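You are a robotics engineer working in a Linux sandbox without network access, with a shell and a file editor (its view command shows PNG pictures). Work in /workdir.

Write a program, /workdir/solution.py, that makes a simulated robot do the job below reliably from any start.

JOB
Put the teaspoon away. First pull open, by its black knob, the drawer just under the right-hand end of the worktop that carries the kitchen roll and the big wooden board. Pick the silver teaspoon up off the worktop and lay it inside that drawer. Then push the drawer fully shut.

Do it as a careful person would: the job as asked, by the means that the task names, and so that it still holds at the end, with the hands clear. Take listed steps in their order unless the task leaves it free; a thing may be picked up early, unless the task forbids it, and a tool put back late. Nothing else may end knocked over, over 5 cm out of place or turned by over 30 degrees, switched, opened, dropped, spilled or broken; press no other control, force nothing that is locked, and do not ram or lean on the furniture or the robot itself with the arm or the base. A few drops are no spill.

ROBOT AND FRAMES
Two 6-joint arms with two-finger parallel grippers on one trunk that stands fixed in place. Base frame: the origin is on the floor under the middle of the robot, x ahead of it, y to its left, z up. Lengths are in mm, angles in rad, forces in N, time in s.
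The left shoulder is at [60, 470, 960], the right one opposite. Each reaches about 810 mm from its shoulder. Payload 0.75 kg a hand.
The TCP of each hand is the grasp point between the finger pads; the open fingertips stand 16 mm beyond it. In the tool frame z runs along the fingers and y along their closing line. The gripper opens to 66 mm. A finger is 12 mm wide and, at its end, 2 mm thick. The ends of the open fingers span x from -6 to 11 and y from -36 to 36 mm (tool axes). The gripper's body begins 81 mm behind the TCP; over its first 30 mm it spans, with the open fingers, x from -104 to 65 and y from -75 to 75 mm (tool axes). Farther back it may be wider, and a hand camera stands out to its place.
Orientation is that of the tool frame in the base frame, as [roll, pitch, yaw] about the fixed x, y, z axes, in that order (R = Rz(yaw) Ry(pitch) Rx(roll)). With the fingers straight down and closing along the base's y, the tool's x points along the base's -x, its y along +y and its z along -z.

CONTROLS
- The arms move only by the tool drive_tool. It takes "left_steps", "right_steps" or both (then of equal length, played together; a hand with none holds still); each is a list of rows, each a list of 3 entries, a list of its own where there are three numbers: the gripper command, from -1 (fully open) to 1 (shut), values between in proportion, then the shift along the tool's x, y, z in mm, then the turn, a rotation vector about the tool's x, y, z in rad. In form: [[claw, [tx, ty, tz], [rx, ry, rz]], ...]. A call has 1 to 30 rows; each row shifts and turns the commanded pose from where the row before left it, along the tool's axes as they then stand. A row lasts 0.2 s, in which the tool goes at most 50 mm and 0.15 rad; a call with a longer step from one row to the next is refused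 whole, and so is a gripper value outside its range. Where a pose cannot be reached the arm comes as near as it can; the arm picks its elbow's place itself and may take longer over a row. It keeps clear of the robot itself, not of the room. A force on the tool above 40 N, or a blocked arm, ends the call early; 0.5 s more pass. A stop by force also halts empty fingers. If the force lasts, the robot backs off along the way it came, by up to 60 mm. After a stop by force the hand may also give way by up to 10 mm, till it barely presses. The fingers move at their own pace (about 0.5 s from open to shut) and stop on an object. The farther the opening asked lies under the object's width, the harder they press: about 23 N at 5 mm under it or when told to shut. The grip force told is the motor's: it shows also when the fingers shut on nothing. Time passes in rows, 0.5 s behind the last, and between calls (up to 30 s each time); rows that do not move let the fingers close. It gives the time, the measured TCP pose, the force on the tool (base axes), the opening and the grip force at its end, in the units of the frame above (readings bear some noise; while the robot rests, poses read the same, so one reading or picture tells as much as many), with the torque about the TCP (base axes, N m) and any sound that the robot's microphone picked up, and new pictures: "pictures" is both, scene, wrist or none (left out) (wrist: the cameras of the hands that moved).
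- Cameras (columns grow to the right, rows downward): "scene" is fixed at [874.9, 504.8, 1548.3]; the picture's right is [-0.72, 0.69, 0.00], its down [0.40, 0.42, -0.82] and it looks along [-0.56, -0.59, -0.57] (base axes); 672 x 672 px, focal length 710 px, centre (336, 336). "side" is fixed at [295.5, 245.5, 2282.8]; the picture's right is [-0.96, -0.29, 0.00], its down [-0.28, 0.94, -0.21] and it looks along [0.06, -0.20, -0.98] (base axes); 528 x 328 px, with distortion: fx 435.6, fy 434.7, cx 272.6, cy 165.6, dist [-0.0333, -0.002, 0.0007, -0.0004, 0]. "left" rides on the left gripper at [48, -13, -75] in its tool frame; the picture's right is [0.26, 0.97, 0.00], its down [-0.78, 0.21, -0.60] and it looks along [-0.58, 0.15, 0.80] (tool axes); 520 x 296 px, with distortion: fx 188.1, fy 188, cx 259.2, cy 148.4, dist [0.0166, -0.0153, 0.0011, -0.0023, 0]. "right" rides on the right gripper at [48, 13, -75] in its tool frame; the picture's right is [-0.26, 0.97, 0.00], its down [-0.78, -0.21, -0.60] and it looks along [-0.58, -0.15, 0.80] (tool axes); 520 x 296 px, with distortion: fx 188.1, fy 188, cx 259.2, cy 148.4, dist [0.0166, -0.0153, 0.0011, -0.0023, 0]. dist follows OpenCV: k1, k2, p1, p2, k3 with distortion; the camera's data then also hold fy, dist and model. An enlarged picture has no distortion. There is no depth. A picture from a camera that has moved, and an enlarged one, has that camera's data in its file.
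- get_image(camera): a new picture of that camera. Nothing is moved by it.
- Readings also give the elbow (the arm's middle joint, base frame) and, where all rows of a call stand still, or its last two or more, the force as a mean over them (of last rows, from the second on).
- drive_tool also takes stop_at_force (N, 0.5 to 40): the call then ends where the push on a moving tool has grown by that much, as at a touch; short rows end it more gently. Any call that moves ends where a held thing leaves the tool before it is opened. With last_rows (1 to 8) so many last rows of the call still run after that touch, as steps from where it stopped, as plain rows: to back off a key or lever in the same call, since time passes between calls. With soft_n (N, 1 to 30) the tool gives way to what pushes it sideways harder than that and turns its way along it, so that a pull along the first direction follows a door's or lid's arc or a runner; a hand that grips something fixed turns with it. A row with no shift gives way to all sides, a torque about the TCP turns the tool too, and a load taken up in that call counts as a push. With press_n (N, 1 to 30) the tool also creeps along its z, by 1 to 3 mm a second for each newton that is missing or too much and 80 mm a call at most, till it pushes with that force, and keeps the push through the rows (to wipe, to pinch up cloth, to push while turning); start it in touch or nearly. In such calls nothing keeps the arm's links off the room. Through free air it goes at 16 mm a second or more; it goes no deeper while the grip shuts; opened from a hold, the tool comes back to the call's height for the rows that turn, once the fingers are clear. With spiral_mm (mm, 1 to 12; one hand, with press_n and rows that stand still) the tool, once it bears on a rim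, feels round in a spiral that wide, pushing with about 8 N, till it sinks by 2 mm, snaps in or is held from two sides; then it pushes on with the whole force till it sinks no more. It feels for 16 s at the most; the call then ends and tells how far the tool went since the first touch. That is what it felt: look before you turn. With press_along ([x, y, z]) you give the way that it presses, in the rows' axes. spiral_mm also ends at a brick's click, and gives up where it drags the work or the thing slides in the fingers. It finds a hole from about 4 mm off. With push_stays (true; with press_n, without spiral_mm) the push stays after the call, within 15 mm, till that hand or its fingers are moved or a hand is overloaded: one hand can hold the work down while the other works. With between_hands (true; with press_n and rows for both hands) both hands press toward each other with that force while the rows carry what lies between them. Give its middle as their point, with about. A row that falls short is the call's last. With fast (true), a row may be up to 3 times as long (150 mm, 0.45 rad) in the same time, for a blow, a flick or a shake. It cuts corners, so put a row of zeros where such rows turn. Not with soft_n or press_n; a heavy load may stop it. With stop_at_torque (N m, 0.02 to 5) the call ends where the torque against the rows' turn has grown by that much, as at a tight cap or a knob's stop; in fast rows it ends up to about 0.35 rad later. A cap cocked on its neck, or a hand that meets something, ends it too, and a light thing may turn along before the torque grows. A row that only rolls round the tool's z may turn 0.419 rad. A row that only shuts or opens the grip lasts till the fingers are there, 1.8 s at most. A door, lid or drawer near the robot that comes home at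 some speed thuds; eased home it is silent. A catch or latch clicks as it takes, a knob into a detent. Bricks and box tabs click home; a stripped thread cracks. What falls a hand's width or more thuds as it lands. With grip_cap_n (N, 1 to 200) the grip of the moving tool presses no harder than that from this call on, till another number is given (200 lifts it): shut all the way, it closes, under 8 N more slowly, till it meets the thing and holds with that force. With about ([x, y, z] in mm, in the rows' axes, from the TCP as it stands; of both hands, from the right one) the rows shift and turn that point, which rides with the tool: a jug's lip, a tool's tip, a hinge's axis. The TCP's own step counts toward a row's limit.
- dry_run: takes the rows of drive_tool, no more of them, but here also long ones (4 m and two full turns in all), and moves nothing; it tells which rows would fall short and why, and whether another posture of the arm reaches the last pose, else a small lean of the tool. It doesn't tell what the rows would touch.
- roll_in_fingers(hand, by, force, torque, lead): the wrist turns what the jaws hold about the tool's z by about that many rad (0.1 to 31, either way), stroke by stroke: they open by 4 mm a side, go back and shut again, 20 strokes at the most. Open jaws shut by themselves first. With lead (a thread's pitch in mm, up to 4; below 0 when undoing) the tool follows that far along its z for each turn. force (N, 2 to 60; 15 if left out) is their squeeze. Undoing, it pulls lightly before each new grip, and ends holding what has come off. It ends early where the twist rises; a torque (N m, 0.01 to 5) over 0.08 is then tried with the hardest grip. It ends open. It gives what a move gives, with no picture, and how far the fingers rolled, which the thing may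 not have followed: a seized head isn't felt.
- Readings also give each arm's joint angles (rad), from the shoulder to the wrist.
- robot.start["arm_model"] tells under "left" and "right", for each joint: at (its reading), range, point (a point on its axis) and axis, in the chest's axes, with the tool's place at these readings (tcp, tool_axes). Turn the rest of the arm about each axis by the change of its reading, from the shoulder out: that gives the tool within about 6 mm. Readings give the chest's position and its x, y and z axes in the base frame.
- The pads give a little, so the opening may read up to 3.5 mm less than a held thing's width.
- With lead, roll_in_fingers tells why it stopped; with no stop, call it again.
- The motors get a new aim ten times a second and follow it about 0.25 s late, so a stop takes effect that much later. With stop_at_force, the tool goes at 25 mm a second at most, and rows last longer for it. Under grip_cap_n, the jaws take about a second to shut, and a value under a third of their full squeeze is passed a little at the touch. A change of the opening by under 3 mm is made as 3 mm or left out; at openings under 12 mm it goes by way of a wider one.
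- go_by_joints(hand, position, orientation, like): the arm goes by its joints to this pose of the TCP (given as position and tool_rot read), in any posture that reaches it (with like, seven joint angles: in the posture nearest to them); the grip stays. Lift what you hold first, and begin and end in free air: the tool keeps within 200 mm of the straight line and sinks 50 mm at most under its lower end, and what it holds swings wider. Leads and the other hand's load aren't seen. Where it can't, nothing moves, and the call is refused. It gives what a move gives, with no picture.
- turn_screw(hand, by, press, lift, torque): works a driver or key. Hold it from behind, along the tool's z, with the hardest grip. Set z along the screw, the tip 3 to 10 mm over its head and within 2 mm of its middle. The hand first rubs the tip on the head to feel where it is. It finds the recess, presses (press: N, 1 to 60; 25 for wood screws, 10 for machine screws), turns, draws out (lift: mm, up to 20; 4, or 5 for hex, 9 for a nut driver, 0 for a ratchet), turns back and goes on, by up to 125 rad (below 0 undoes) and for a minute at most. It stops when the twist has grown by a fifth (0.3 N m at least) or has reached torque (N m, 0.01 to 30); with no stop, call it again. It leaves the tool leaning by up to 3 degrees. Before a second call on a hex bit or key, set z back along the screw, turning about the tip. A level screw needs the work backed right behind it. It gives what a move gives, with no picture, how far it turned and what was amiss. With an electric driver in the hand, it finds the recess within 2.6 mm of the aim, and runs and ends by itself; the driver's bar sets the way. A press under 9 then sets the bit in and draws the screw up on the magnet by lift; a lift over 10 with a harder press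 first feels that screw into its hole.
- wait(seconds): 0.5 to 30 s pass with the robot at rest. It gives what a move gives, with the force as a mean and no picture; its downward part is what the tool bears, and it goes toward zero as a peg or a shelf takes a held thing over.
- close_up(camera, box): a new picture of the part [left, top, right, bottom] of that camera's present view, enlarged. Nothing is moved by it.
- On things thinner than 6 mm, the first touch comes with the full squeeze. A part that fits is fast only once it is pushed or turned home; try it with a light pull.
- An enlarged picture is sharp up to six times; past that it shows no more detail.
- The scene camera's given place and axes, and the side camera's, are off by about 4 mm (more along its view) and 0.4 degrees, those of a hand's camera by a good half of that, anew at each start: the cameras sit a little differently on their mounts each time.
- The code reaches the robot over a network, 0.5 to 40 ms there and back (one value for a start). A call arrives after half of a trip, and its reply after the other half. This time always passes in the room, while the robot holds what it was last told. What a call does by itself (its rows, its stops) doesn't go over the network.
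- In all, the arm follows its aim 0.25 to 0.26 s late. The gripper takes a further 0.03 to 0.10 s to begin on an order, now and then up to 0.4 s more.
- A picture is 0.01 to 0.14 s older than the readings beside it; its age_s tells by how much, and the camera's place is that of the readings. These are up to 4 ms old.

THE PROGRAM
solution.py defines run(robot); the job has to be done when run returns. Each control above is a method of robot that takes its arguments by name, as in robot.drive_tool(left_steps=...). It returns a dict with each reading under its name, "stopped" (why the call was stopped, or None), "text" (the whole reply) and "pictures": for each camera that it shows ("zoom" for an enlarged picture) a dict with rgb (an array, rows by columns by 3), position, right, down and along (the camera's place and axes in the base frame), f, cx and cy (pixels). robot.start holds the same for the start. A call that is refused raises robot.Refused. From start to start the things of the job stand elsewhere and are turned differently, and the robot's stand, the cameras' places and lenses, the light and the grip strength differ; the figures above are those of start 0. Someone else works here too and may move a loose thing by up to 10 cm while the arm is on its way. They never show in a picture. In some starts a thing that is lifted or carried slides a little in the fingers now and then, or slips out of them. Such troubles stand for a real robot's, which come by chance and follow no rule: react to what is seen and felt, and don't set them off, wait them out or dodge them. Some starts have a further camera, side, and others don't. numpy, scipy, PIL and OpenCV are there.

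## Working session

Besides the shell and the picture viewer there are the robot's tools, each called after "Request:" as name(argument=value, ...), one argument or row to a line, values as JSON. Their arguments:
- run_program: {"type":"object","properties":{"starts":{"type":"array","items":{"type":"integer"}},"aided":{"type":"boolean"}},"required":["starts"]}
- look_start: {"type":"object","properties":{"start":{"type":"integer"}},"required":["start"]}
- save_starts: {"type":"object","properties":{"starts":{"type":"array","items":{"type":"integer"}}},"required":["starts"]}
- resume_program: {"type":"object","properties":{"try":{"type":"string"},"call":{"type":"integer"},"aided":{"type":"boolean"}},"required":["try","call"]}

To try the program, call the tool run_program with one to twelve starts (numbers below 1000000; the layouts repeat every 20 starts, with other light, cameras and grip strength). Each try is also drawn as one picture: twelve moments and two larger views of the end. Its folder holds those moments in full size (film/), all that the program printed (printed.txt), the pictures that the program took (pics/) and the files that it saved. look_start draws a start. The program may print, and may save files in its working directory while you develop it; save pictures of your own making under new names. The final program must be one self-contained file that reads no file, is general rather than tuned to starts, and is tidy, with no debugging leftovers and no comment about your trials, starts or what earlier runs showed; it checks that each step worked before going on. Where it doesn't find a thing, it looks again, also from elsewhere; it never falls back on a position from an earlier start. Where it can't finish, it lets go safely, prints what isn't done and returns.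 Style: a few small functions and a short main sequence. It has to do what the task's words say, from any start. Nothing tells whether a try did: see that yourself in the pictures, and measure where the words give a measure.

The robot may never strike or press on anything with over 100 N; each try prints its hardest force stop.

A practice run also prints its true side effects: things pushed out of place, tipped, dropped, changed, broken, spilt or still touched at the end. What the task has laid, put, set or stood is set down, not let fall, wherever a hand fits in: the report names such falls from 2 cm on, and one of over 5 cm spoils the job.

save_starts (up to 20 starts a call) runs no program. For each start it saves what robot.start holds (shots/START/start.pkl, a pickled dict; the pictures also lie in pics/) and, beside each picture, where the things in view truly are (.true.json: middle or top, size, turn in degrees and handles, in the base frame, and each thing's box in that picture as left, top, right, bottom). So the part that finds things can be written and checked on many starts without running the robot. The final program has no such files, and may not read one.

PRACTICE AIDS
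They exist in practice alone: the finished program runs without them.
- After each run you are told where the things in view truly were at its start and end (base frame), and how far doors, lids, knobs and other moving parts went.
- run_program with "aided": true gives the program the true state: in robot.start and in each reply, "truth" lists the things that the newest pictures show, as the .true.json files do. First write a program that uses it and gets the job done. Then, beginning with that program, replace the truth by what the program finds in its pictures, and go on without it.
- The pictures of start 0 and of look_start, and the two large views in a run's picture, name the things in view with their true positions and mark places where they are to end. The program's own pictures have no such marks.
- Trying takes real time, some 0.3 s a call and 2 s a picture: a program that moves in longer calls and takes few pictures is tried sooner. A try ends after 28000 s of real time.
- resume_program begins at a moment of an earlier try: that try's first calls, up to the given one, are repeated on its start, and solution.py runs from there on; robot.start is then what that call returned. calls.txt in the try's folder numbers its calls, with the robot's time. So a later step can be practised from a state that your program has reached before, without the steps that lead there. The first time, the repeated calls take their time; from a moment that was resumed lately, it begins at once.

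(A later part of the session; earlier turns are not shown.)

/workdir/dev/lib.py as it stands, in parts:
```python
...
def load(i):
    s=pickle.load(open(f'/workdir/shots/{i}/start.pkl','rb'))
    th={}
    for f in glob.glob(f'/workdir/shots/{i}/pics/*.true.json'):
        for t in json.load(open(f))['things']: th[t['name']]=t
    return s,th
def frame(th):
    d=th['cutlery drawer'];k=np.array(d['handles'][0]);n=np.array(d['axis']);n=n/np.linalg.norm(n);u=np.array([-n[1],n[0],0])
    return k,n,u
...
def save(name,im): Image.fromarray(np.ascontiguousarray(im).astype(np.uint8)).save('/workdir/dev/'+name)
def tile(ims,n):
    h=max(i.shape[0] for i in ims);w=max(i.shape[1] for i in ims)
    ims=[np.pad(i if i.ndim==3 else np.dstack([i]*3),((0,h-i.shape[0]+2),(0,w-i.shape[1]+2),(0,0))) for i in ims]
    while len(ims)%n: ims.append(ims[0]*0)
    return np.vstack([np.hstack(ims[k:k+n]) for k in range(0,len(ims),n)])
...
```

View /workdir/dev/a.png

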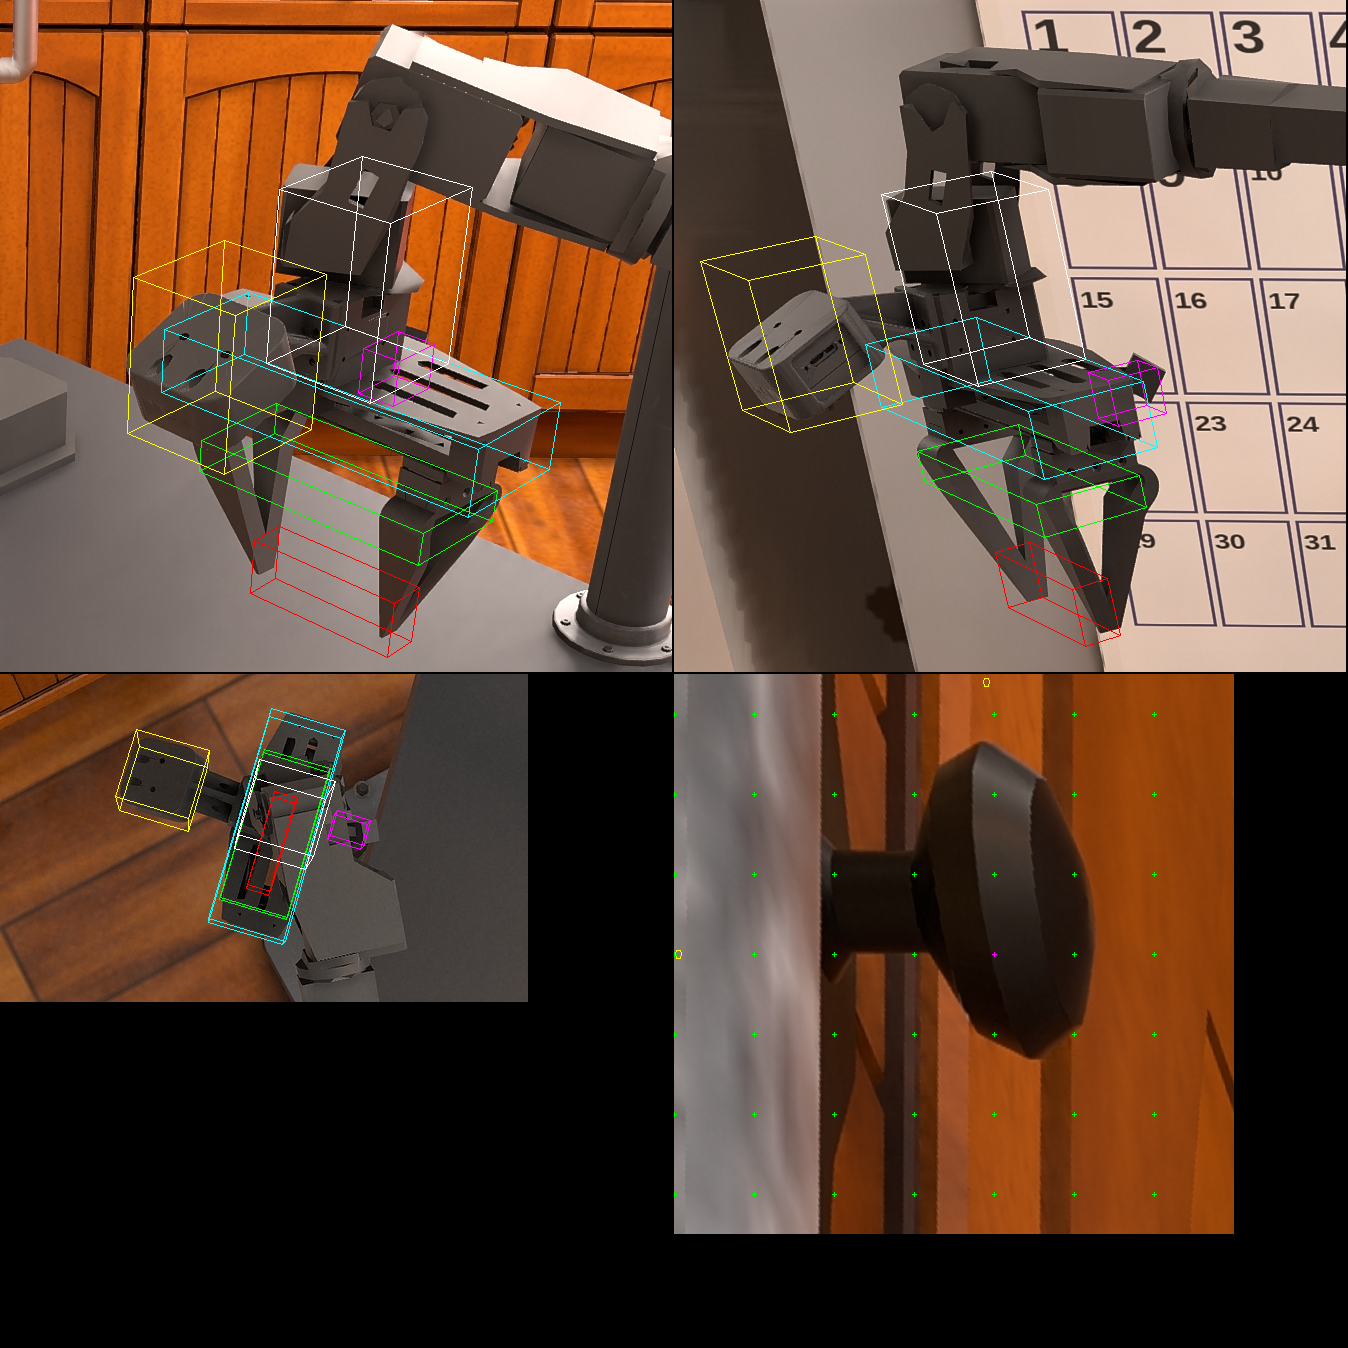

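```bash
cd /workdir/dev; cat > kin.py <<'EOF'
import numpy as np
from scipy.spatial.transform import Rotation as Rot
UP=np.array([0,0,1.])
SIDE={'left':-1,'right':1}
UPPER,FORE,HAND,CRANK=305.9,300.,200.,.1974
LOW=np.array([-3.05,-1.81,.2,-3.05,-1.83,-3.05]);HIGH=np.array([3.05,1.22,3.1,3.05,2.19,3.05])
def unit(v): return v/np.linalg.norm(v,axis=-1,keepdims=True)
def dot(a,b): return (a*b).sum(-1)
def ik(hand,p,R,bend=1):
    sh=np.array([60,-470*SIDE[hand],960.])
    y,z=R[...,1],R[...,2]
    w=p-HAND*z-sh
    d=np.linalg.norm(w,axis=-1);q1=np.arctan2(w[...,1],w[...,0])
    a1=np.arccos(w[...,2]/d)-np.arccos(np.clip((UPPER**2+d*d-FORE**2)/(2*UPPER*d),-1,1))
    a2=a1+np.arccos(np.clip((d*d-UPPER**2-FORE**2)/(2*UPPER*FORE),-1,1))
    out=np.stack([np.cos(q1),np.sin(q1),0*q1],-1);l=np.cross(UP,out)
    f=np.sin(a2)[...,None]*out+np.cos(a2)[...,None]*UP;g=np.cross(l,f)
    q6=bend*np.arccos(np.clip(dot(z,f),-1,1));q5=np.arctan2(bend*dot(z,l),bend*dot(z,g))
    l2=np.cos(q5)[...,None]*l-np.sin(q5)[...,None]*g
    q7=np.arctan2(dot(y,np.cross(z,l2)),dot(y,l2))
    s=SIDE[hand]
    return np.stack([s*q1,a1-CRANK,a2-a1+CRANK,s*q5,q6,s*q7],-1),d,sh+w,f
def box_points(lo,hi,n):
    return np.stack(np.meshgrid(*[np.linspace(a,b,k) for a,b,k in zip(lo,hi,n)]),-1).reshape(-1,3)
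BODY=np.vstack([box_points((-24,-56,-58),(28,56,-46),(2,5,2)),box_points((-24,-75,-100),(28,75,-72),(2,7,2)),box_points((-104,-23,-150),(-55,23,-100),(3,2,3)),box_points((45,-22,-90),(64,22,-66),(2,2,2)),box_points((-26,-28,-220),(30,28,-100),(2,2,5))])
def gap(P,boxes):
    lo,hi=np.array(boxes,float).transpose(1,0,2)
    e=np.maximum(lo-P[...,None,:],P[...,None,:]-hi)
    return (np.linalg.norm(np.maximum(e,0),axis=-1)+np.minimum(e.max(-1),0)).min(-1)
EOF
cat > t2.py <<'EOF'
from lib import *
from kin import *
s,th=load(0)
for h in SIDE: print(ik(h,np.array(s[h+'_position']),Rot.from_euler('xyz',s[h+'_tool_rot']).as_matrix())[0],s[h+'_joint angles'])
seen=set()
for i in range(20):
    s,th=load(i);k,n,u=frame(th)
    if tuple(k) in seen: continue
    seen.add(tuple(k))
    F=np.array([u,n,UP]);o=k*[1,1,0]
    for hand in SIDE:
        res=[]
        for yaw in np.radians(np.arange(-60,61,5)):
          for pit in np.radians(np.arange(5,61,5)):
            z=np.cos(pit)*(-n*np.cos(yaw)+u*np.sin(yaw))-UP*np.sin(pit)
            for sg in(1,-1):
                y=sg*unit(np.cross(n,z));R=np.stack([np.cross(y,z),y,z],-1)
                S=np.arange(0,261,10.)
                p=k+S[:,None]*n
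                for bend in(1,-1):
                    q,d,w,f=ik(hand,p,R,bend)
                    ok=(q>LOW+.03).all(-1)&(q<HIGH-.03).all(-1)&(d<595)
                    ok[1:]&=np.abs(np.diff(q,axis=0)).max(-1)<.25
                    if not ok[0]: continue
                    P=k+BODY@R.T
                    c=gap((P-o)@F.T,[((-2000,-700,870),(287,10,910)),((-2000,-700,0),(245,-10,870))]).min()
                    Pw=np.concatenate([p[:,None]+BODY@R.T],1)
                    ok&=gap(Pw,[((-240,-600,790),(170,600,833))]).min(-1)>15
                    L=S[np.argmin(np.append(ok,False))-1] if ok[0] else -1
                    if c>12: res.append((L,-np.degrees(np.arccos(-z@n)),np.degrees(yaw),np.degrees(pit),sg,bend,c,q[0]))
        res.sort(key=lambda r:(-min(r[0],230),-r[1]))
        print(i,k[:2],hand,len(res),np.array(res[0][:7]).round() if res else '',res[0][7] if res else '', 'min alpha',round(-max(r[1] for r in res)) if res else '')
EOF
python3 t2.py
```

```text
[ 1.05  0.3   0.97 -0.    1.88  1.05] [1.051, 0.302, 0.0, 0.976, 0.0, 1.881, 1.049]
[-0.85  0.04  1.5   0.    1.63 -0.84] [-0.845, 0.042, 0.0, 1.501, 0.0, 1.635, -0.845]
0 [ 593. -119.] left 0   min alpha 
0 [ 593. -119.] right 29 [180. -42. -40.  15.   1.   1.  14.] [ 0.82  1.07  1.3  -1.88  0.93  0.51] min alpha 32
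2 [ 628. -366.] left 0   min alpha 
2 [ 628. -366.] right 236 [260.  -5.   0.   5.   1.   1.  53.] [ 0.52  1.14  1.29 -1.72  1.33 -0.7 ] min alpha 5
3 [557. -13.] left 241 [260.  -5.   0.   5.  -1.  -1.  54.] [ 0.77  1.14  1.29 -0.03 -0.77  0.02] min alpha 5
3 [557. -13.] right 0   min alpha 
4 [553.  35.] left 187 [240. -35.   0.  35.  -1.   1.  21.] [ 0.92  1.05  1.07 -1.23  0.76  1.77] min alpha 7
4 [553.  35.] right 66 [190. -33. -15.  30.  -1.   1.  17.] [ 0.95  1.16  0.9  -1.34  0.6   2.18] min alpha 25
5 [557. -83.] left 16 [260. -25.   0.  25.   1.   1.  23.] [ 0.86  1.19  0.89 -2.42  0.1  -0.69] min alpha 25
5 [557. -83.] right 25 [130. -42. -40.  15.   1.   1.  14.] [ 0.92  1.08  1.27 -1.78  0.99  0.47] min alpha 33
7 [ 628. -225.] left 0   min alpha 
7 [ 628. -225.] right 111 [230. -25. -20.  15.   1.   1.  24.] [ 0.69  1.09  1.24 -1.68  1.07  0.11] min alpha 18
9 [628. -83.] left 0   min alpha 
9 [628. -83.] right 0   min alpha 
12 [ 522. -119.] left 0   min alpha 
12 [ 522. -119.] right 101 [170. -35. -25.  25.  -1.  -1.  13.] [ 0.96  1.    1.32  1.74 -1.09 -0.09] min alpha 21
14 [ 557. -154.] left 0   min alpha 
14 [ 557. -154.] right 111 [220. -35. -25.  25.  -1.  -1.  13.] [ 0.86  0.98  1.35  1.67 -1.02 -0.08] min alpha 18
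18 [ 557. -225.] left 0   min alpha 
18 [ 557. -225.] right 189 [240. -21. -15.  15.   1.   1.  28.] [ 0.8   1.01  1.45 -1.59  1.22  0.09] min alpha 7
```

```bash
cd /workdir/dev; cat > common.py <<'EOF'
import pickle
LOG=[]
class Arm:
    def __init__(s,robot,hand):
        s.robot,s.hand,s.claw=robot,hand,-1.;s.read(robot.start)
    def read(s,r,tag=None):
        h=s.hand;s.r=r;s.p=np.array(r[h+'_position']);s.R=Rot.from_euler('xyz',r[h+'_tool_rot']).as_matrix()
        s.q=np.array(r[h+'_joint angles']);s.w=r[h+'_grip_width'];s.F=np.array(r[h+'_contact_force'])
        if tag: print(tag,h[0],'t',r['time_s'],s.p,'F',s.F,'w',s.w,'gf',r[h+'_grasp_force'],'q',s.q[[0,1,3,4,5,6]],r['stopped'] or '',[k for k in r if not k.startswith(('left','right','chest')) and k not in('time_s','stopped','text','truth','pictures')] or '')
        return r
    def move(s,p,R=None,width=None,step=25,tag='move',**kw):
        if width is not None: s.claw=1-width/33
        R=s.R if R is None else R
        turn=Rot.from_matrix(s.R.T@R).as_rotvec();d=np.asarray(p)-s.p
        n=int(min(30,max(1,np.ceil(np.linalg.norm(d)/step),np.ceil(np.linalg.norm(turn)/.1))))
        rows=[[s.claw,((s.R@Rot.from_rotvec(turn*i/n).as_matrix()).T@d/n).tolist(),(turn/n).tolist()] for i in range(n)]
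        return s.read(s.robot.drive_tool(**{s.hand+'_steps':rows},**kw),tag)
    def grip(s,width,**kw):
        return s.move(s.p,width=width,tag='grip',**kw)
    def go(s,p,R,q=None):
        kw={} if q is None else {'like':np.insert(q,2,0).tolist()}
        return s.read(s.robot.go_by_joints(hand=s.hand,position=np.asarray(p,float).tolist(),orientation=Rot.from_matrix(R).as_euler('xyz').tolist(),**kw),'go')
def project(p,P):
    d=np.asarray(P,float)-np.asarray(p['position'])
    z=d@np.asarray(p['along'])
    return np.stack([p['cx']+p['f']*(d@np.asarray(p['right']))/z,p['cy']+p.get('fy',p['f'])*(d@np.asarray(p['down']))/z],-1)
def zoom(robot,cam,P,half,tag='',arm=None):
    p=robot.start['pictures'][cam] if cam in('scene','side') else dict(robot.start['pictures'][cam])
    if cam in SIDE:
        R0=Rot.from_euler('xyz',robot.start[cam+'_tool_rot']).as_matrix();M=arm.R@R0.T
        p['position']=arm.p+M@(p['position']-np.array(robot.start[cam+'_position']))
        for k in('right','down','along'):p[k]=M@p[k]
    c=project(p,P);h=half*p['f']/((P-p['position'])@p['along']);H,W=p['rgb'].shape[:2]
    box=np.clip([c[0]-h,c[1]-h,c[0]+h,c[1]+h],0,[W,H,W,H]).round().astype(int).tolist()
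    try: r=robot.close_up(camera=cam,box=box)
    except robot.Refused as e: print('zoom refused',box,e);return
    LOG.append(dict(tag=tag,cam=cam,pic=r['pictures']['zoom'],truth=r.get('truth'),p=arm and arm.p,R=arm and arm.R))
def snap(robot,cam,tag='',arm=None):
    r=robot.get_image(camera=cam)
    LOG.append(dict(tag=tag,cam=cam,pic=r['pictures'][cam],truth=r.get('truth'),p=arm and arm.p,R=arm and arm.R));return r
DOWN=np.diag([-1.,1,-1])
np.set_printoptions(precision=2,suppress=True,linewidth=200)
def thing(r,name): return [t for t in r['truth'] if t['name']==name][0]
EOF
cat > e1.py <<'EOF'
def run(robot):
    try: main(robot)
    finally: pickle.dump(LOG,open('log.pkl','wb'))
def main(robot):
    d=thing(robot.start,'cutlery drawer');k=np.array(d['handles'][0]);n=unit(np.array(d['axis']));u=np.cross(UP,n)
    hand,yaw,pit,sg,bend,S=('right',-35,20,1,1,170) if k[0]>570 else ('left',0,22,1,1,250)
    yaw,pit=np.radians([yaw,pit])
    other=Arm(robot,'left' if hand=='right' else 'right');a=Arm(robot,hand)
    other.go([280,-470*SIDE[other.hand],1150],DOWN)
    zoom(robot,'scene',k,90,'knob')
    z=np.cos(pit)*(-n*np.cos(yaw)+u*np.sin(yaw))-UP*np.sin(pit)
    y=sg*unit(np.cross(n,z));R=np.stack([np.cross(y,z),y,z],-1)
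    pre=k-z*80+n*15
    st=pre+UP*230
    a.go(st,R,ik(hand,st,R,bend)[0])
    a.move(pre,R);a.move(pre,R)
    snap(robot,hand,'pre',a);zoom(robot,hand,k,40,'pre',a);zoom(robot,'scene',k,160,'pre',a)
    a.move(k-z*40,R,width=56);a.move(k-z*40,R)
    snap(robot,hand,'near',a);zoom(robot,hand,k,40,'near',a)
    a.move(k-z*3,R,step=10);a.move(k-z*3,R)
    snap(robot,hand,'at',a);zoom(robot,'scene',k,90,'at',a)
    r=a.grip(0);print(r['text'])
    snap(robot,hand,'shut',a)
    for i in range(int(S/50)+1):
        r=a.move(a.p+n*min(50,S-50*i),step=10);print('   drawer',thing(r,'cutlery drawer')['now'],(a.p-k)@np.array([u,n,UP]).T)
    r=snap(robot,hand,'open',a);print('   drawer',thing(r,'cutlery drawer')['now'])
    a.grip(56);a.move(a.p-z*50)
    a.move(a.p+UP*250)
    r=snap(robot,'scene','open');snap(robot,'side','open');print('   drawer',thing(r,'cutlery drawer')['now'])
    zoom(robot,'scene',k+n*100,300,'open');zoom(robot,'side',k+n*100,220,'open')
EOF
cat kin.py common.py e1.py > ../solution.py
```

```text
(no output)
```

Request:
run_program(
  starts=[0,6],
  aided=true,
)

```text
start 0: the program ran to its end; ended at 23 s after 30 calls; force stops 0; side effects: toddler beaker h3 tipped; toddler beaker h3 was pushed out of place; toddler beaker h3 was dropped, not set down; picture: runs/004_start0/film.png
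truly, at the start (base frame, mm): cutlery drawer middle [745.0, -272.0, 763.0], slid to 0.0 (shut 0.0, open 410.0); teaspoon middle [598.0, -169.0, 917.0], turned 12.0 degrees; magnetic planner middle [-40.0, -988.0, 1070.0], turned 135.0 degrees
truly, at the end (base frame, mm): cutlery drawer middle [745.0, -271.0, 763.0], slid to 0.8 (shut 0.0, open 410.0); teaspoon middle [598.0, -169.0, 917.0], turned 12.0 degrees
truly, parts that move: cutlery drawer slides from 0 (shut) to 410 (open) mm: 0 at the start, 0 to 2.2 on the way, 0.8 at the end; cereal cupboard door turns from 0 (shut) to 100 (open) degrees: 0 at the start, 0 to 0 on the way, 0 at the end
6  799.5] F [-11.8 -13.2   8.9] w 55.9 gf 0.1 q [ 0.9   0.99  1.34 -1.64  0.98  0.23]  
move r t 11.1 [ 583.4 -109.3  787.4] F [-21.  -12.1  10.6] w 55.8 gf 0.1 q [ 0.86  1.07  1.23 -1.66  0.94  0.2 ]  
move r t 11.8 [ 584.8 -108.3  785.7] F [-21.5  -6.4   9.3] w 55.8 gf 0.0 q [ 0.85  1.07  1.22 -1.67  0.93  0.19]  
grip r t 13.1 [ 588.6 -105.7  791.3] F [-12.1   0.7   8. ] w 27.9 gf 23.3 q [ 0.85  1.07  1.22 -1.69  0.92  0.19]  
time_s: 13.1
left_position: [283.4, 469.6, 1145.3]
left_tool_rot: [-3.14, -0.017, 3.142]
left_contact_force: [6.4, -0.5, 2.9]
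left_mean force: [6.38, -1.13, 3.22]
left_wrist_torque: [-0.03, -0.15, -0.01]
left_grip_width: 66.0
left_grasp_force: 0.1
left_joint angles: [0.0, -0.396, 0.0, 1.679, 0.002, 1.876, 0.0]
left_elbow: [-0.9, 469.9, 1260.0]
right_position: [588.6, -105.7, 791.3]
right_tool_rot: [-1.937, -0.433, -1.552]
right_contact_force: [-12.1, 0.7, 8.0]
right_mean force: [-14.72, -1.43, 8.39]
right_wrist_torque: [-0.18, -0.69, -0.13]
right_grip_width: 27.9
right_grasp_force: 23.3
right_joint angles: [0.853, 1.07, 0.0, 1.215, -1.686, 0.923, 0.19]
right_elbow: [252.0, -250.0, 1052.0]
right joints allow a turn about the tool's z of: [2.793, -3.142]
chest position: [-0.1, 0.2, 960.0]
chest axes: [[1.0, 0.0, 0.0002], [0.0, 1.0, -0.0002], [-0.0002, 0.0002, 1.0]]
move r t 14.7 [ 586.4 -104.8  792.1] F [25.7 -3.7  0. ] w 28.1 gf 22.7 q [ 0.87  1.09  1.17 -1.63  0.97  0.15]  
   drawer 1.5 [-5.37 14.71  7.1 ]
move r t 16.2 [ 579.8 -109.9  797.3] F [ 20.7 -24.9   7.9] w 25.8 gf 22.5 q [ 0.89  1.1   1.11 -1.54  1.06  0.12]  
   drawer 2.2 [ 2.9  15.77 12.3 ]
move r t 17.4 [ 579.7 -111.1  799.1] F [ 5.5  7.5 -2. ] w 24.1 gf 22.8 q [ 0.89  1.11  1.09 -1.51  1.09  0.1 ] stopped in row 4 (right hand): the arm was blocked (hand on something outside); the commanded pose is now the measured one ['stops so far', 'stopped in row 4 (right hand)']
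   drawer 0.8 [ 3.82 14.99 14.1 ]
move r t 18.3 [ 579.4 -111.7  800.1] F [  6.5 -15.5  -0.1] w 23.1 gf 22.8 q [ 0.89  1.11  1.08 -1.5   1.1   0.09]  ['stops so far']
   drawer 0.8 [ 4.45 14.78 15.1 ]
   drawer 0.8
grip r t 19.2 [566.2 -95.8 800.4] F [ 3.   0.9 -0.1] w 56.3 gf 0.0 q [ 0.92  1.11  1.08 -1.5   1.11  0.1 ]  ['stops so far']
move r t 20.4 [518.9 -90.4 800.6] F [ 12.5  16.1 -13. ] w 56.3 gf 0.0 q [ 1.    1.04  1.23 -1.48  1.17  0.16]  ['stops so far']
move r t 22.9 [ 514.6  -92.6 1048.2] F [ 1.   0.1 -7.7] w 56.3 gf 0.0 q [ 1.01  0.61  1.16 -1.29  1.28 -0.37]  ['stops so far']
   drawer 0.8

start 6: the program ran to its end; ended at 28 s after 32 calls; force stops 0; side effects: none; picture: runs/004_start6/film.png
truly, at the start (base frame, mm): cutlery drawer middle [710.0, -236.0, 763.0], slid to 0.0 (shut 0.0, open 410.0); teaspoon middle [607.0, -92.0, 917.0], turned 160.0 degrees
truly, at the end (base frame, mm): cutlery drawer middle [537.0, -64.0, 763.0], slid to 243.9 (shut 0.0, open 410.0); teaspoon middle [607.0, -92.0, 917.0], turned 160.0 degrees; far1 drawer top [588.0, -115.0, 736.0], turned -135.0 degrees; toddler beaker middle [581.0, -338.0, 953.0], turned -135.0 degrees; fork middle [599.0, -1.0, 747.0], turned -107.0 degrees
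truly, parts that move: cutlery drawer slides from 0 (shut) to 410 (open) mm: 0 at the start, 0 to 244 on the way, 243.9 at the end; cereal cupboard door turns from 0 (shut) to 100 (open) degrees: 0 at the start, 0 to 0 on the way, 0 at the end
.29 -0.2 ]  
move l t 11.6 [554.2 -81.  785.4] F [-20.8  18.3  11.1] w 56.0 gf 0.1 q [ 0.86  1.18  0.94 -2.78  0.18 -0.34]  
move l t 12.3 [554.4 -81.4 785.5] F [-24.2  17.9  12.4] w 55.7 gf 0.1 q [ 0.86  1.18  0.94 -2.73  0.18 -0.38]  
grip l t 13.8 [562.9 -73.6 785.4] F [-22.2  22.1  14.2] w 28.1 gf 30.8 q [ 0.84  1.19  0.94 -2.73  0.17 -0.38]  
time_s: 13.8
left_position: [562.9, -73.6, 785.4]
left_tool_rot: [3.137, -1.182, -0.763]
left_contact_force: [-22.2, 22.1, 14.2]
left_mean force: [-23.4, 21.04, 14.0]
left_wrist_torque: [-0.03, -0.05, -0.21]
left_grip_width: 28.1
left_grasp_force: 30.8
left_joint angles: [0.843, 1.185, 0.0, 0.935, -2.728, 0.175, -0.379]
left_elbow: [260.2, 246.0, 1018.0]
right_position: [283.1, -470.5, 1145.5]
right_tool_rot: [3.14, -0.017, -3.136]
right_contact_force: [6.5, -1.3, 3.1]
right_mean force: [6.27, -0.77, 2.75]
right_wrist_torque: [0.03, -0.21, 0.05]
right_grip_width: 66.1
right_grasp_force: 0.0
right_joint angles: [-0.005, -0.396, 0.0, 1.677, 0.002, 1.878, -0.01]
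right_elbow: [-1.0, -470.0, 1260.0]
left joints allow a turn about the tool's z of: [2.793, -3.491]
chest position: [-0.5, 0.2, 959.9]
chest axes: [[1.0, 0.0, 0.0005], [0.0, 1.0, -0.0005], [-0.0005, 0.0005, 1.0]]
move l t 15.3 [531.1 -40.  785.3] F [ 19.  -16.3   0.1] w 28.1 gf 30.8 q [ 0.85  1.04  1.28 -2.92  0.38 -0.17]  
   drawer 45.6 [-12.09  48.72   0.3 ]
move l t 16.8 [496.3  -4.5 785.6] F [ 15.5 -14.4  -0.5] w 28.1 gf 31.0 q [ 0.85  0.92  1.56 -2.97  0.54 -0.12]  
   drawer 95.4 [-12.59  98.43   0.6 ]
move l t 18.3 [461.5  30.6 785.4] F [ 14.4 -13.    0. ] w 28.1 gf 31.2 q [ 0.86  0.83  1.79 -2.99  0.68 -0.09]  
   drawer 144.9 [-12.8  147.86   0.4 ]
move l t 19.9 [426.8  65.6 785.4] F [ 14.7 -10.   -0.5] w 28.1 gf 31.4 q [ 0.87  0.76  2.   -3.    0.82 -0.07]  
   drawer 194.5 [-13.01 197.14   0.4 ]
move l t 21.4 [392.2 100.7 785.4] F [13.8 -8.5 -3.3] w 28.1 gf 31.0 q [ 0.89  0.7   2.19 -3.    0.96 -0.05]  
   drawer 243.5 [-13.36 246.43   0.4 ]
move l t 22.1 [391.8 101.  785.4] F [13.8 -8.9 -2.5] w 28.1 gf 31.4 q [ 0.89  0.7   2.2  -3.    0.96 -0.05]  
   drawer 244.0 [-13.29 246.92   0.4 ]
   drawer 244.0
grip l t 24.3 [391.4 100.8 785.1] F [ 0.1 -1.4 -3.4] w 56.0 gf 0.0 q [ 0.89  0.7   2.2  -3.    0.96 -0.05]  
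move l t 25.2 [351.1 134.6 794.6] F [  6.6  -6.1 -14.2] w 56.0 gf 0.0 q [ 0.91  0.62  2.4  -3.    1.04 -0.03]  
move l t 27.7 [ 348.2  139.2 1040.6] F [-2.1 -2.6 -6.5] w 56.0 gf 0.1 q [ 0.91 -0.21  2.3  -2.32  0.16 -0.78]  
   drawer 243.9
```

View /workdir/runs/004_start0/film.png

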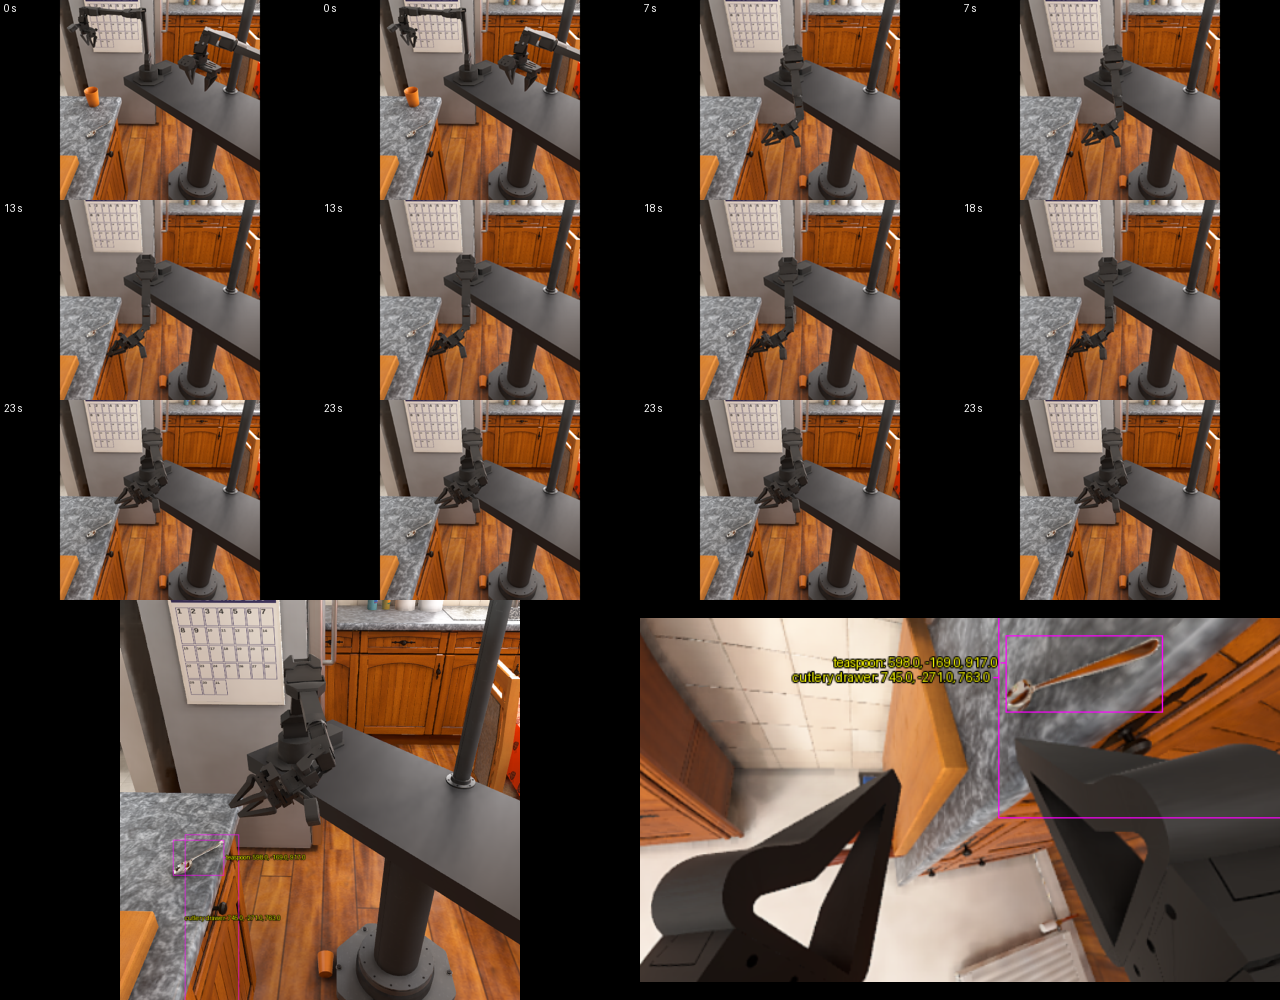

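```bash
cd /workdir/dev; head -8 ../runs/004_start0/printed.txt; python3 -c "
from lib import *
for s in (0,6):
    o=pickle.load(open(f'../runs/004_start{s}/log.pkl','rb'))
    print([(l['tag'],l['cam']) for l in o])
    ims=[cv2.resize(l['pic']['rgb'],None,fx=520/l['pic']['rgb'].shape[1],fy=520/l['pic']['rgb'].shape[1],interpolation=cv2.INTER_AREA) for l in o]
    small=[i for i in ims if i.shape[0]<400];big=[i for i in ims if i.shape[0]>400]
    a=tile(small[:9],3);b=tile([big[1],big[2],big[-1]],3)
    save(f'a{s}.png',np.vstack([a,b]))
print(o[-1]['truth'])
"
```

```text
go l t 1.9 [ 285.   468.9 1146.6] F [11.4 -1.2  8.9] w 66.0 gf 0.1 q [ 0.   -0.39  1.67  0.    1.88  0.  ]  
go r t 4.8 [ 507.1  -98.4 1033.1] F [-10.6 -15.3   0.1] w 66.0 gf 0.1 q [ 1.    0.51  1.36 -1.3   1.12 -0.31]  
move r t 7.1 [511.5 -94.6 815.8] F [-10.1 -12.8   7.2] w 66.0 gf 0.0 q [ 0.99  0.92  1.44 -1.59  1.04  0.26]  ['heard']
move r t 7.8 [510.5 -91.6 814.8] F [-0.5  0.7  4.6] w 66.0 gf 0.1 q [ 1.    0.92  1.43 -1.6   1.04  0.28]  
move r t 9.0 [ 551.8 -113.7  795.1] F [-10.7 -12.2   8. ] w 55.9 gf 0.0 q [ 0.9   0.99  1.37 -1.66  0.98  0.27]  
move r t 9.7 [ 556.7 -110.6  799.5] F [-11.8 -13.2   8.9] w 55.9 gf 0.1 q [ 0.9   0.99  1.34 -1.64  0.98  0.23]  
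move r t 11.1 [ 583.4 -109.3  787.4] F [-21.  -12.1  10.6] w 55.8 gf 0.1 q [ 0.86  1.07  1.23 -1.66  0.94  0.2 ]  
move r t 11.8 [ 584.8 -108.3  785.7] F [-21.5  -6.4   9.3] w 55.8 gf 0.0 q [ 0.85  1.07  1.22 -1.67  0.93  0.19]  
[('knob', 'scene'), ('pre', 'right'), ('pre', 'right'), ('pre', 'scene'), ('near', 'right'), ('near', 'right'), ('at', 'right'), ('at', 'scene'), ('shut', 'right'), ('open', 'right'), ('open', 'scene'), ('open', 'side'), ('open', 'scene'), ('open', 'side')]
[('knob', 'scene'), ('pre', 'left'), ('pre', 'left'), ('pre', 'scene'), ('near', 'left'), ('near', 'left'), ('at', 'left'), ('at', 'scene'), ('shut', 'left'), ('open', 'left'), ('open', 'scene'), ('open', 'side'), ('open', 'scene'), ('open', 'side')]
[{'name': 'cutlery drawer', 'centre': [537.0, -64.0, 763.0], 'handles': [[385.0, 89.0, 785.0]], 'moves': 'slides', 'axis': [-0.71, 0.71, 0.0], 'now': 243.9, 'shut_open': [0.0, 410.0]}, {'name': 'teaspoon', 'centre': [607.0, -92.0, 917.0], 'size': [140.0, 29.0, 14.0], 'yaw': 160.0, 'tilt': 0, 'foot_top_z': [910.0, 924.0], 'handles': [[626.0, -99.0, 917.0]]}, {'name': 'far1 drawer', 'top': [588.0, -115.0, 736.0], 'size': [418.0, 472.0], 'yaw': -135.0}, {'name': 'toddler beaker', 'centre': [581.0, -338.0, 953.0], 'size': [66.0, 63.0, 85.0], 'yaw': -135.0, 'tilt': 0, 'foot_top_z': [910.0, 995.0]}, {'name': 'fork', 'centre': [599.0, -1.0, 747.0], 'size': [195.0, 25.0, 22.0], 'yaw': -107.0, 'tilt': 0, 'foot_top_z': [736.0, 758.0], 'handles': [[607.0, 25.0, 743.0]]}]
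```

View /workdir/dev/a6.png

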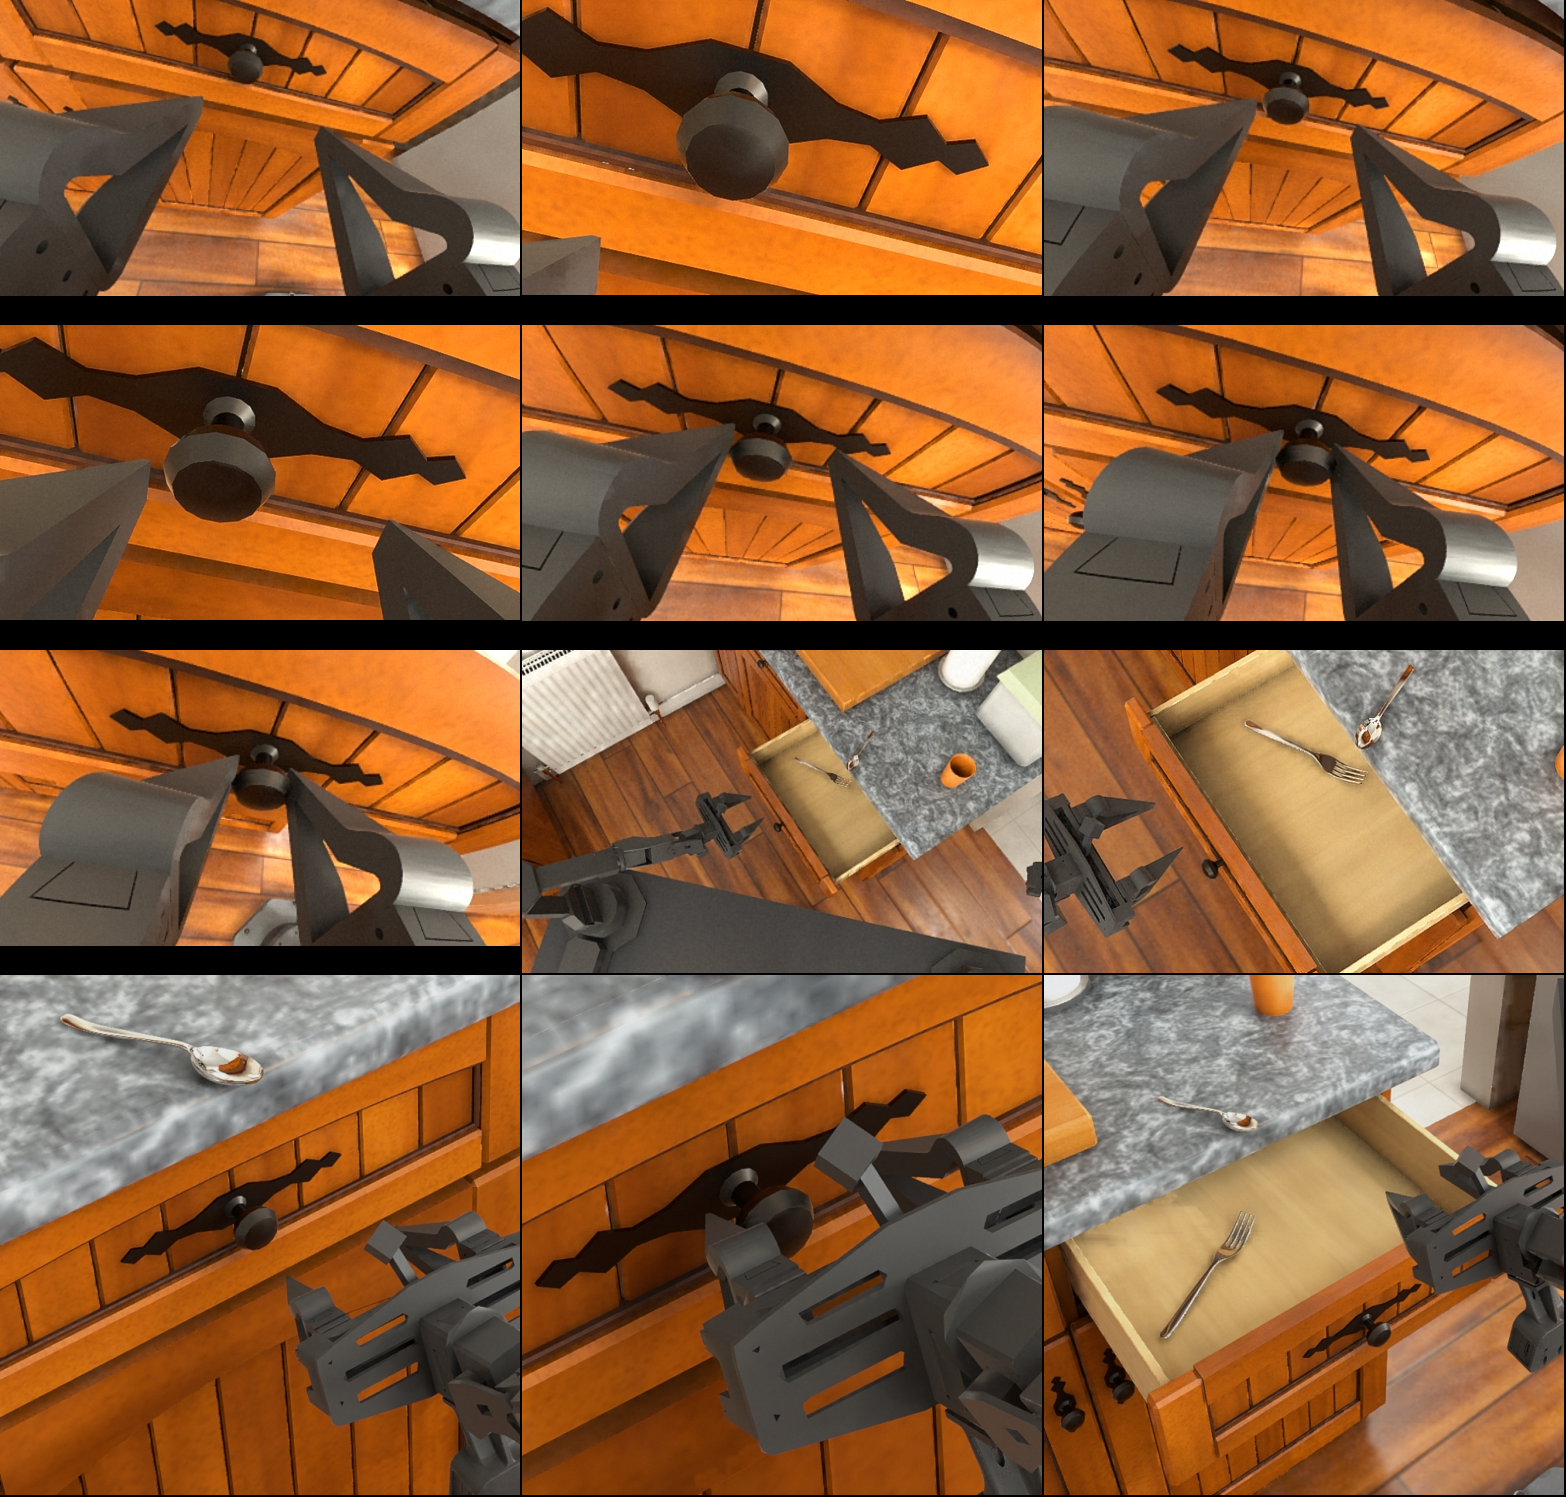

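View /workdir/dev/a0.png

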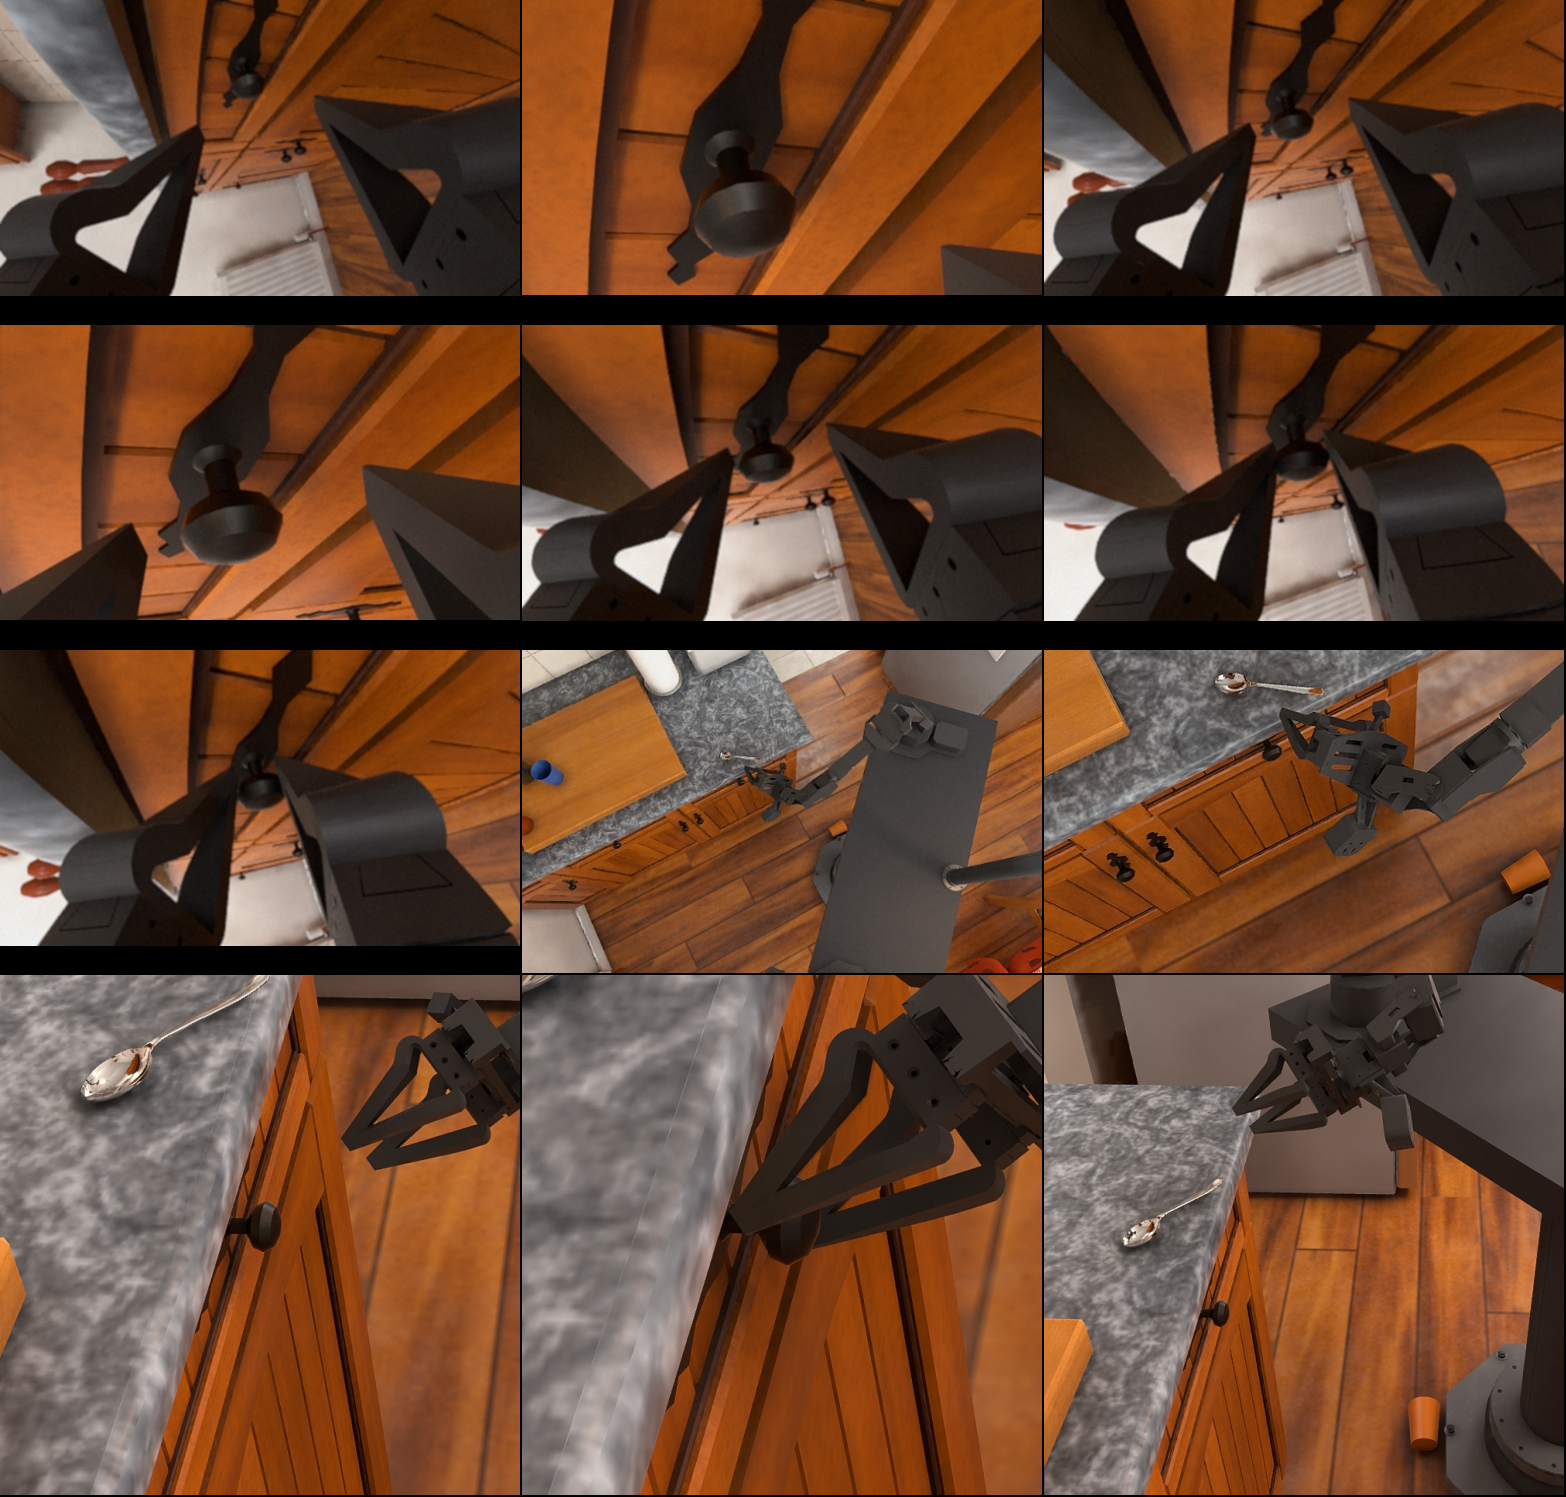

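```bash
cd /workdir/dev; cat > e2.py <<'EOF'
def run(robot):
    try: main(robot)
    finally: pickle.dump(LOG,open('log.pkl','wb'))
def main(robot):
    d=thing(robot.start,'cutlery drawer');k=np.array(d['handles'][0]);n=unit(np.array(d['axis']));u=np.cross(UP,n)
    hand,yaw,pit,sg,bend,S=('right',-35,20,1,1,170) if k[0]>570 else ('left',0,22,1,1,250)
    yaw,pit=np.radians([yaw,pit])
    other=Arm(robot,'left' if hand=='right' else 'right');a=Arm(robot,hand)
    other.go([280,-470*SIDE[other.hand],1150],DOWN)
    z=np.cos(pit)*(-n*np.cos(yaw)+u*np.sin(yaw))-UP*np.sin(pit)
    y=sg*unit(np.cross(n,z));R=np.stack([np.cross(y,z),y,z],-1)
    pre=k-z*80+n*15
    st=pre+UP*380
    a.move(a.p+UP*100,tag=None)
    a.go(st,R,ik(hand,st,R,bend)[0])
    a.move(pre,R,tag=None);a.move(pre,R,tag=None)
    a.move(k-z*40,R,width=56,tag=None)
    a.move(k-z*3,R,step=10,tag=None);a.move(k-z*3,R,tag=None)
    r=a.grip(0)
    B=np.array([u,n,UP]).T
    for i in range(16):
        r=a.move(a.p+n*(10 if hand=='right' else 3),step=10,tag=None);print(i,'d',thing(r,'cutlery drawer')['now'],((a.p-k)@B).round(),(a.F@B).round(),a.w,r[hand+'_grasp_force'],a.q[[0,1,3,4,5]],r['stopped'] or '',r.get('heard',''))
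        if thing(r,'cutlery drawer')['now']>30:break
EOF
cat kin.py common.py e2.py > ../solution.py
```

```text
(no output)
```

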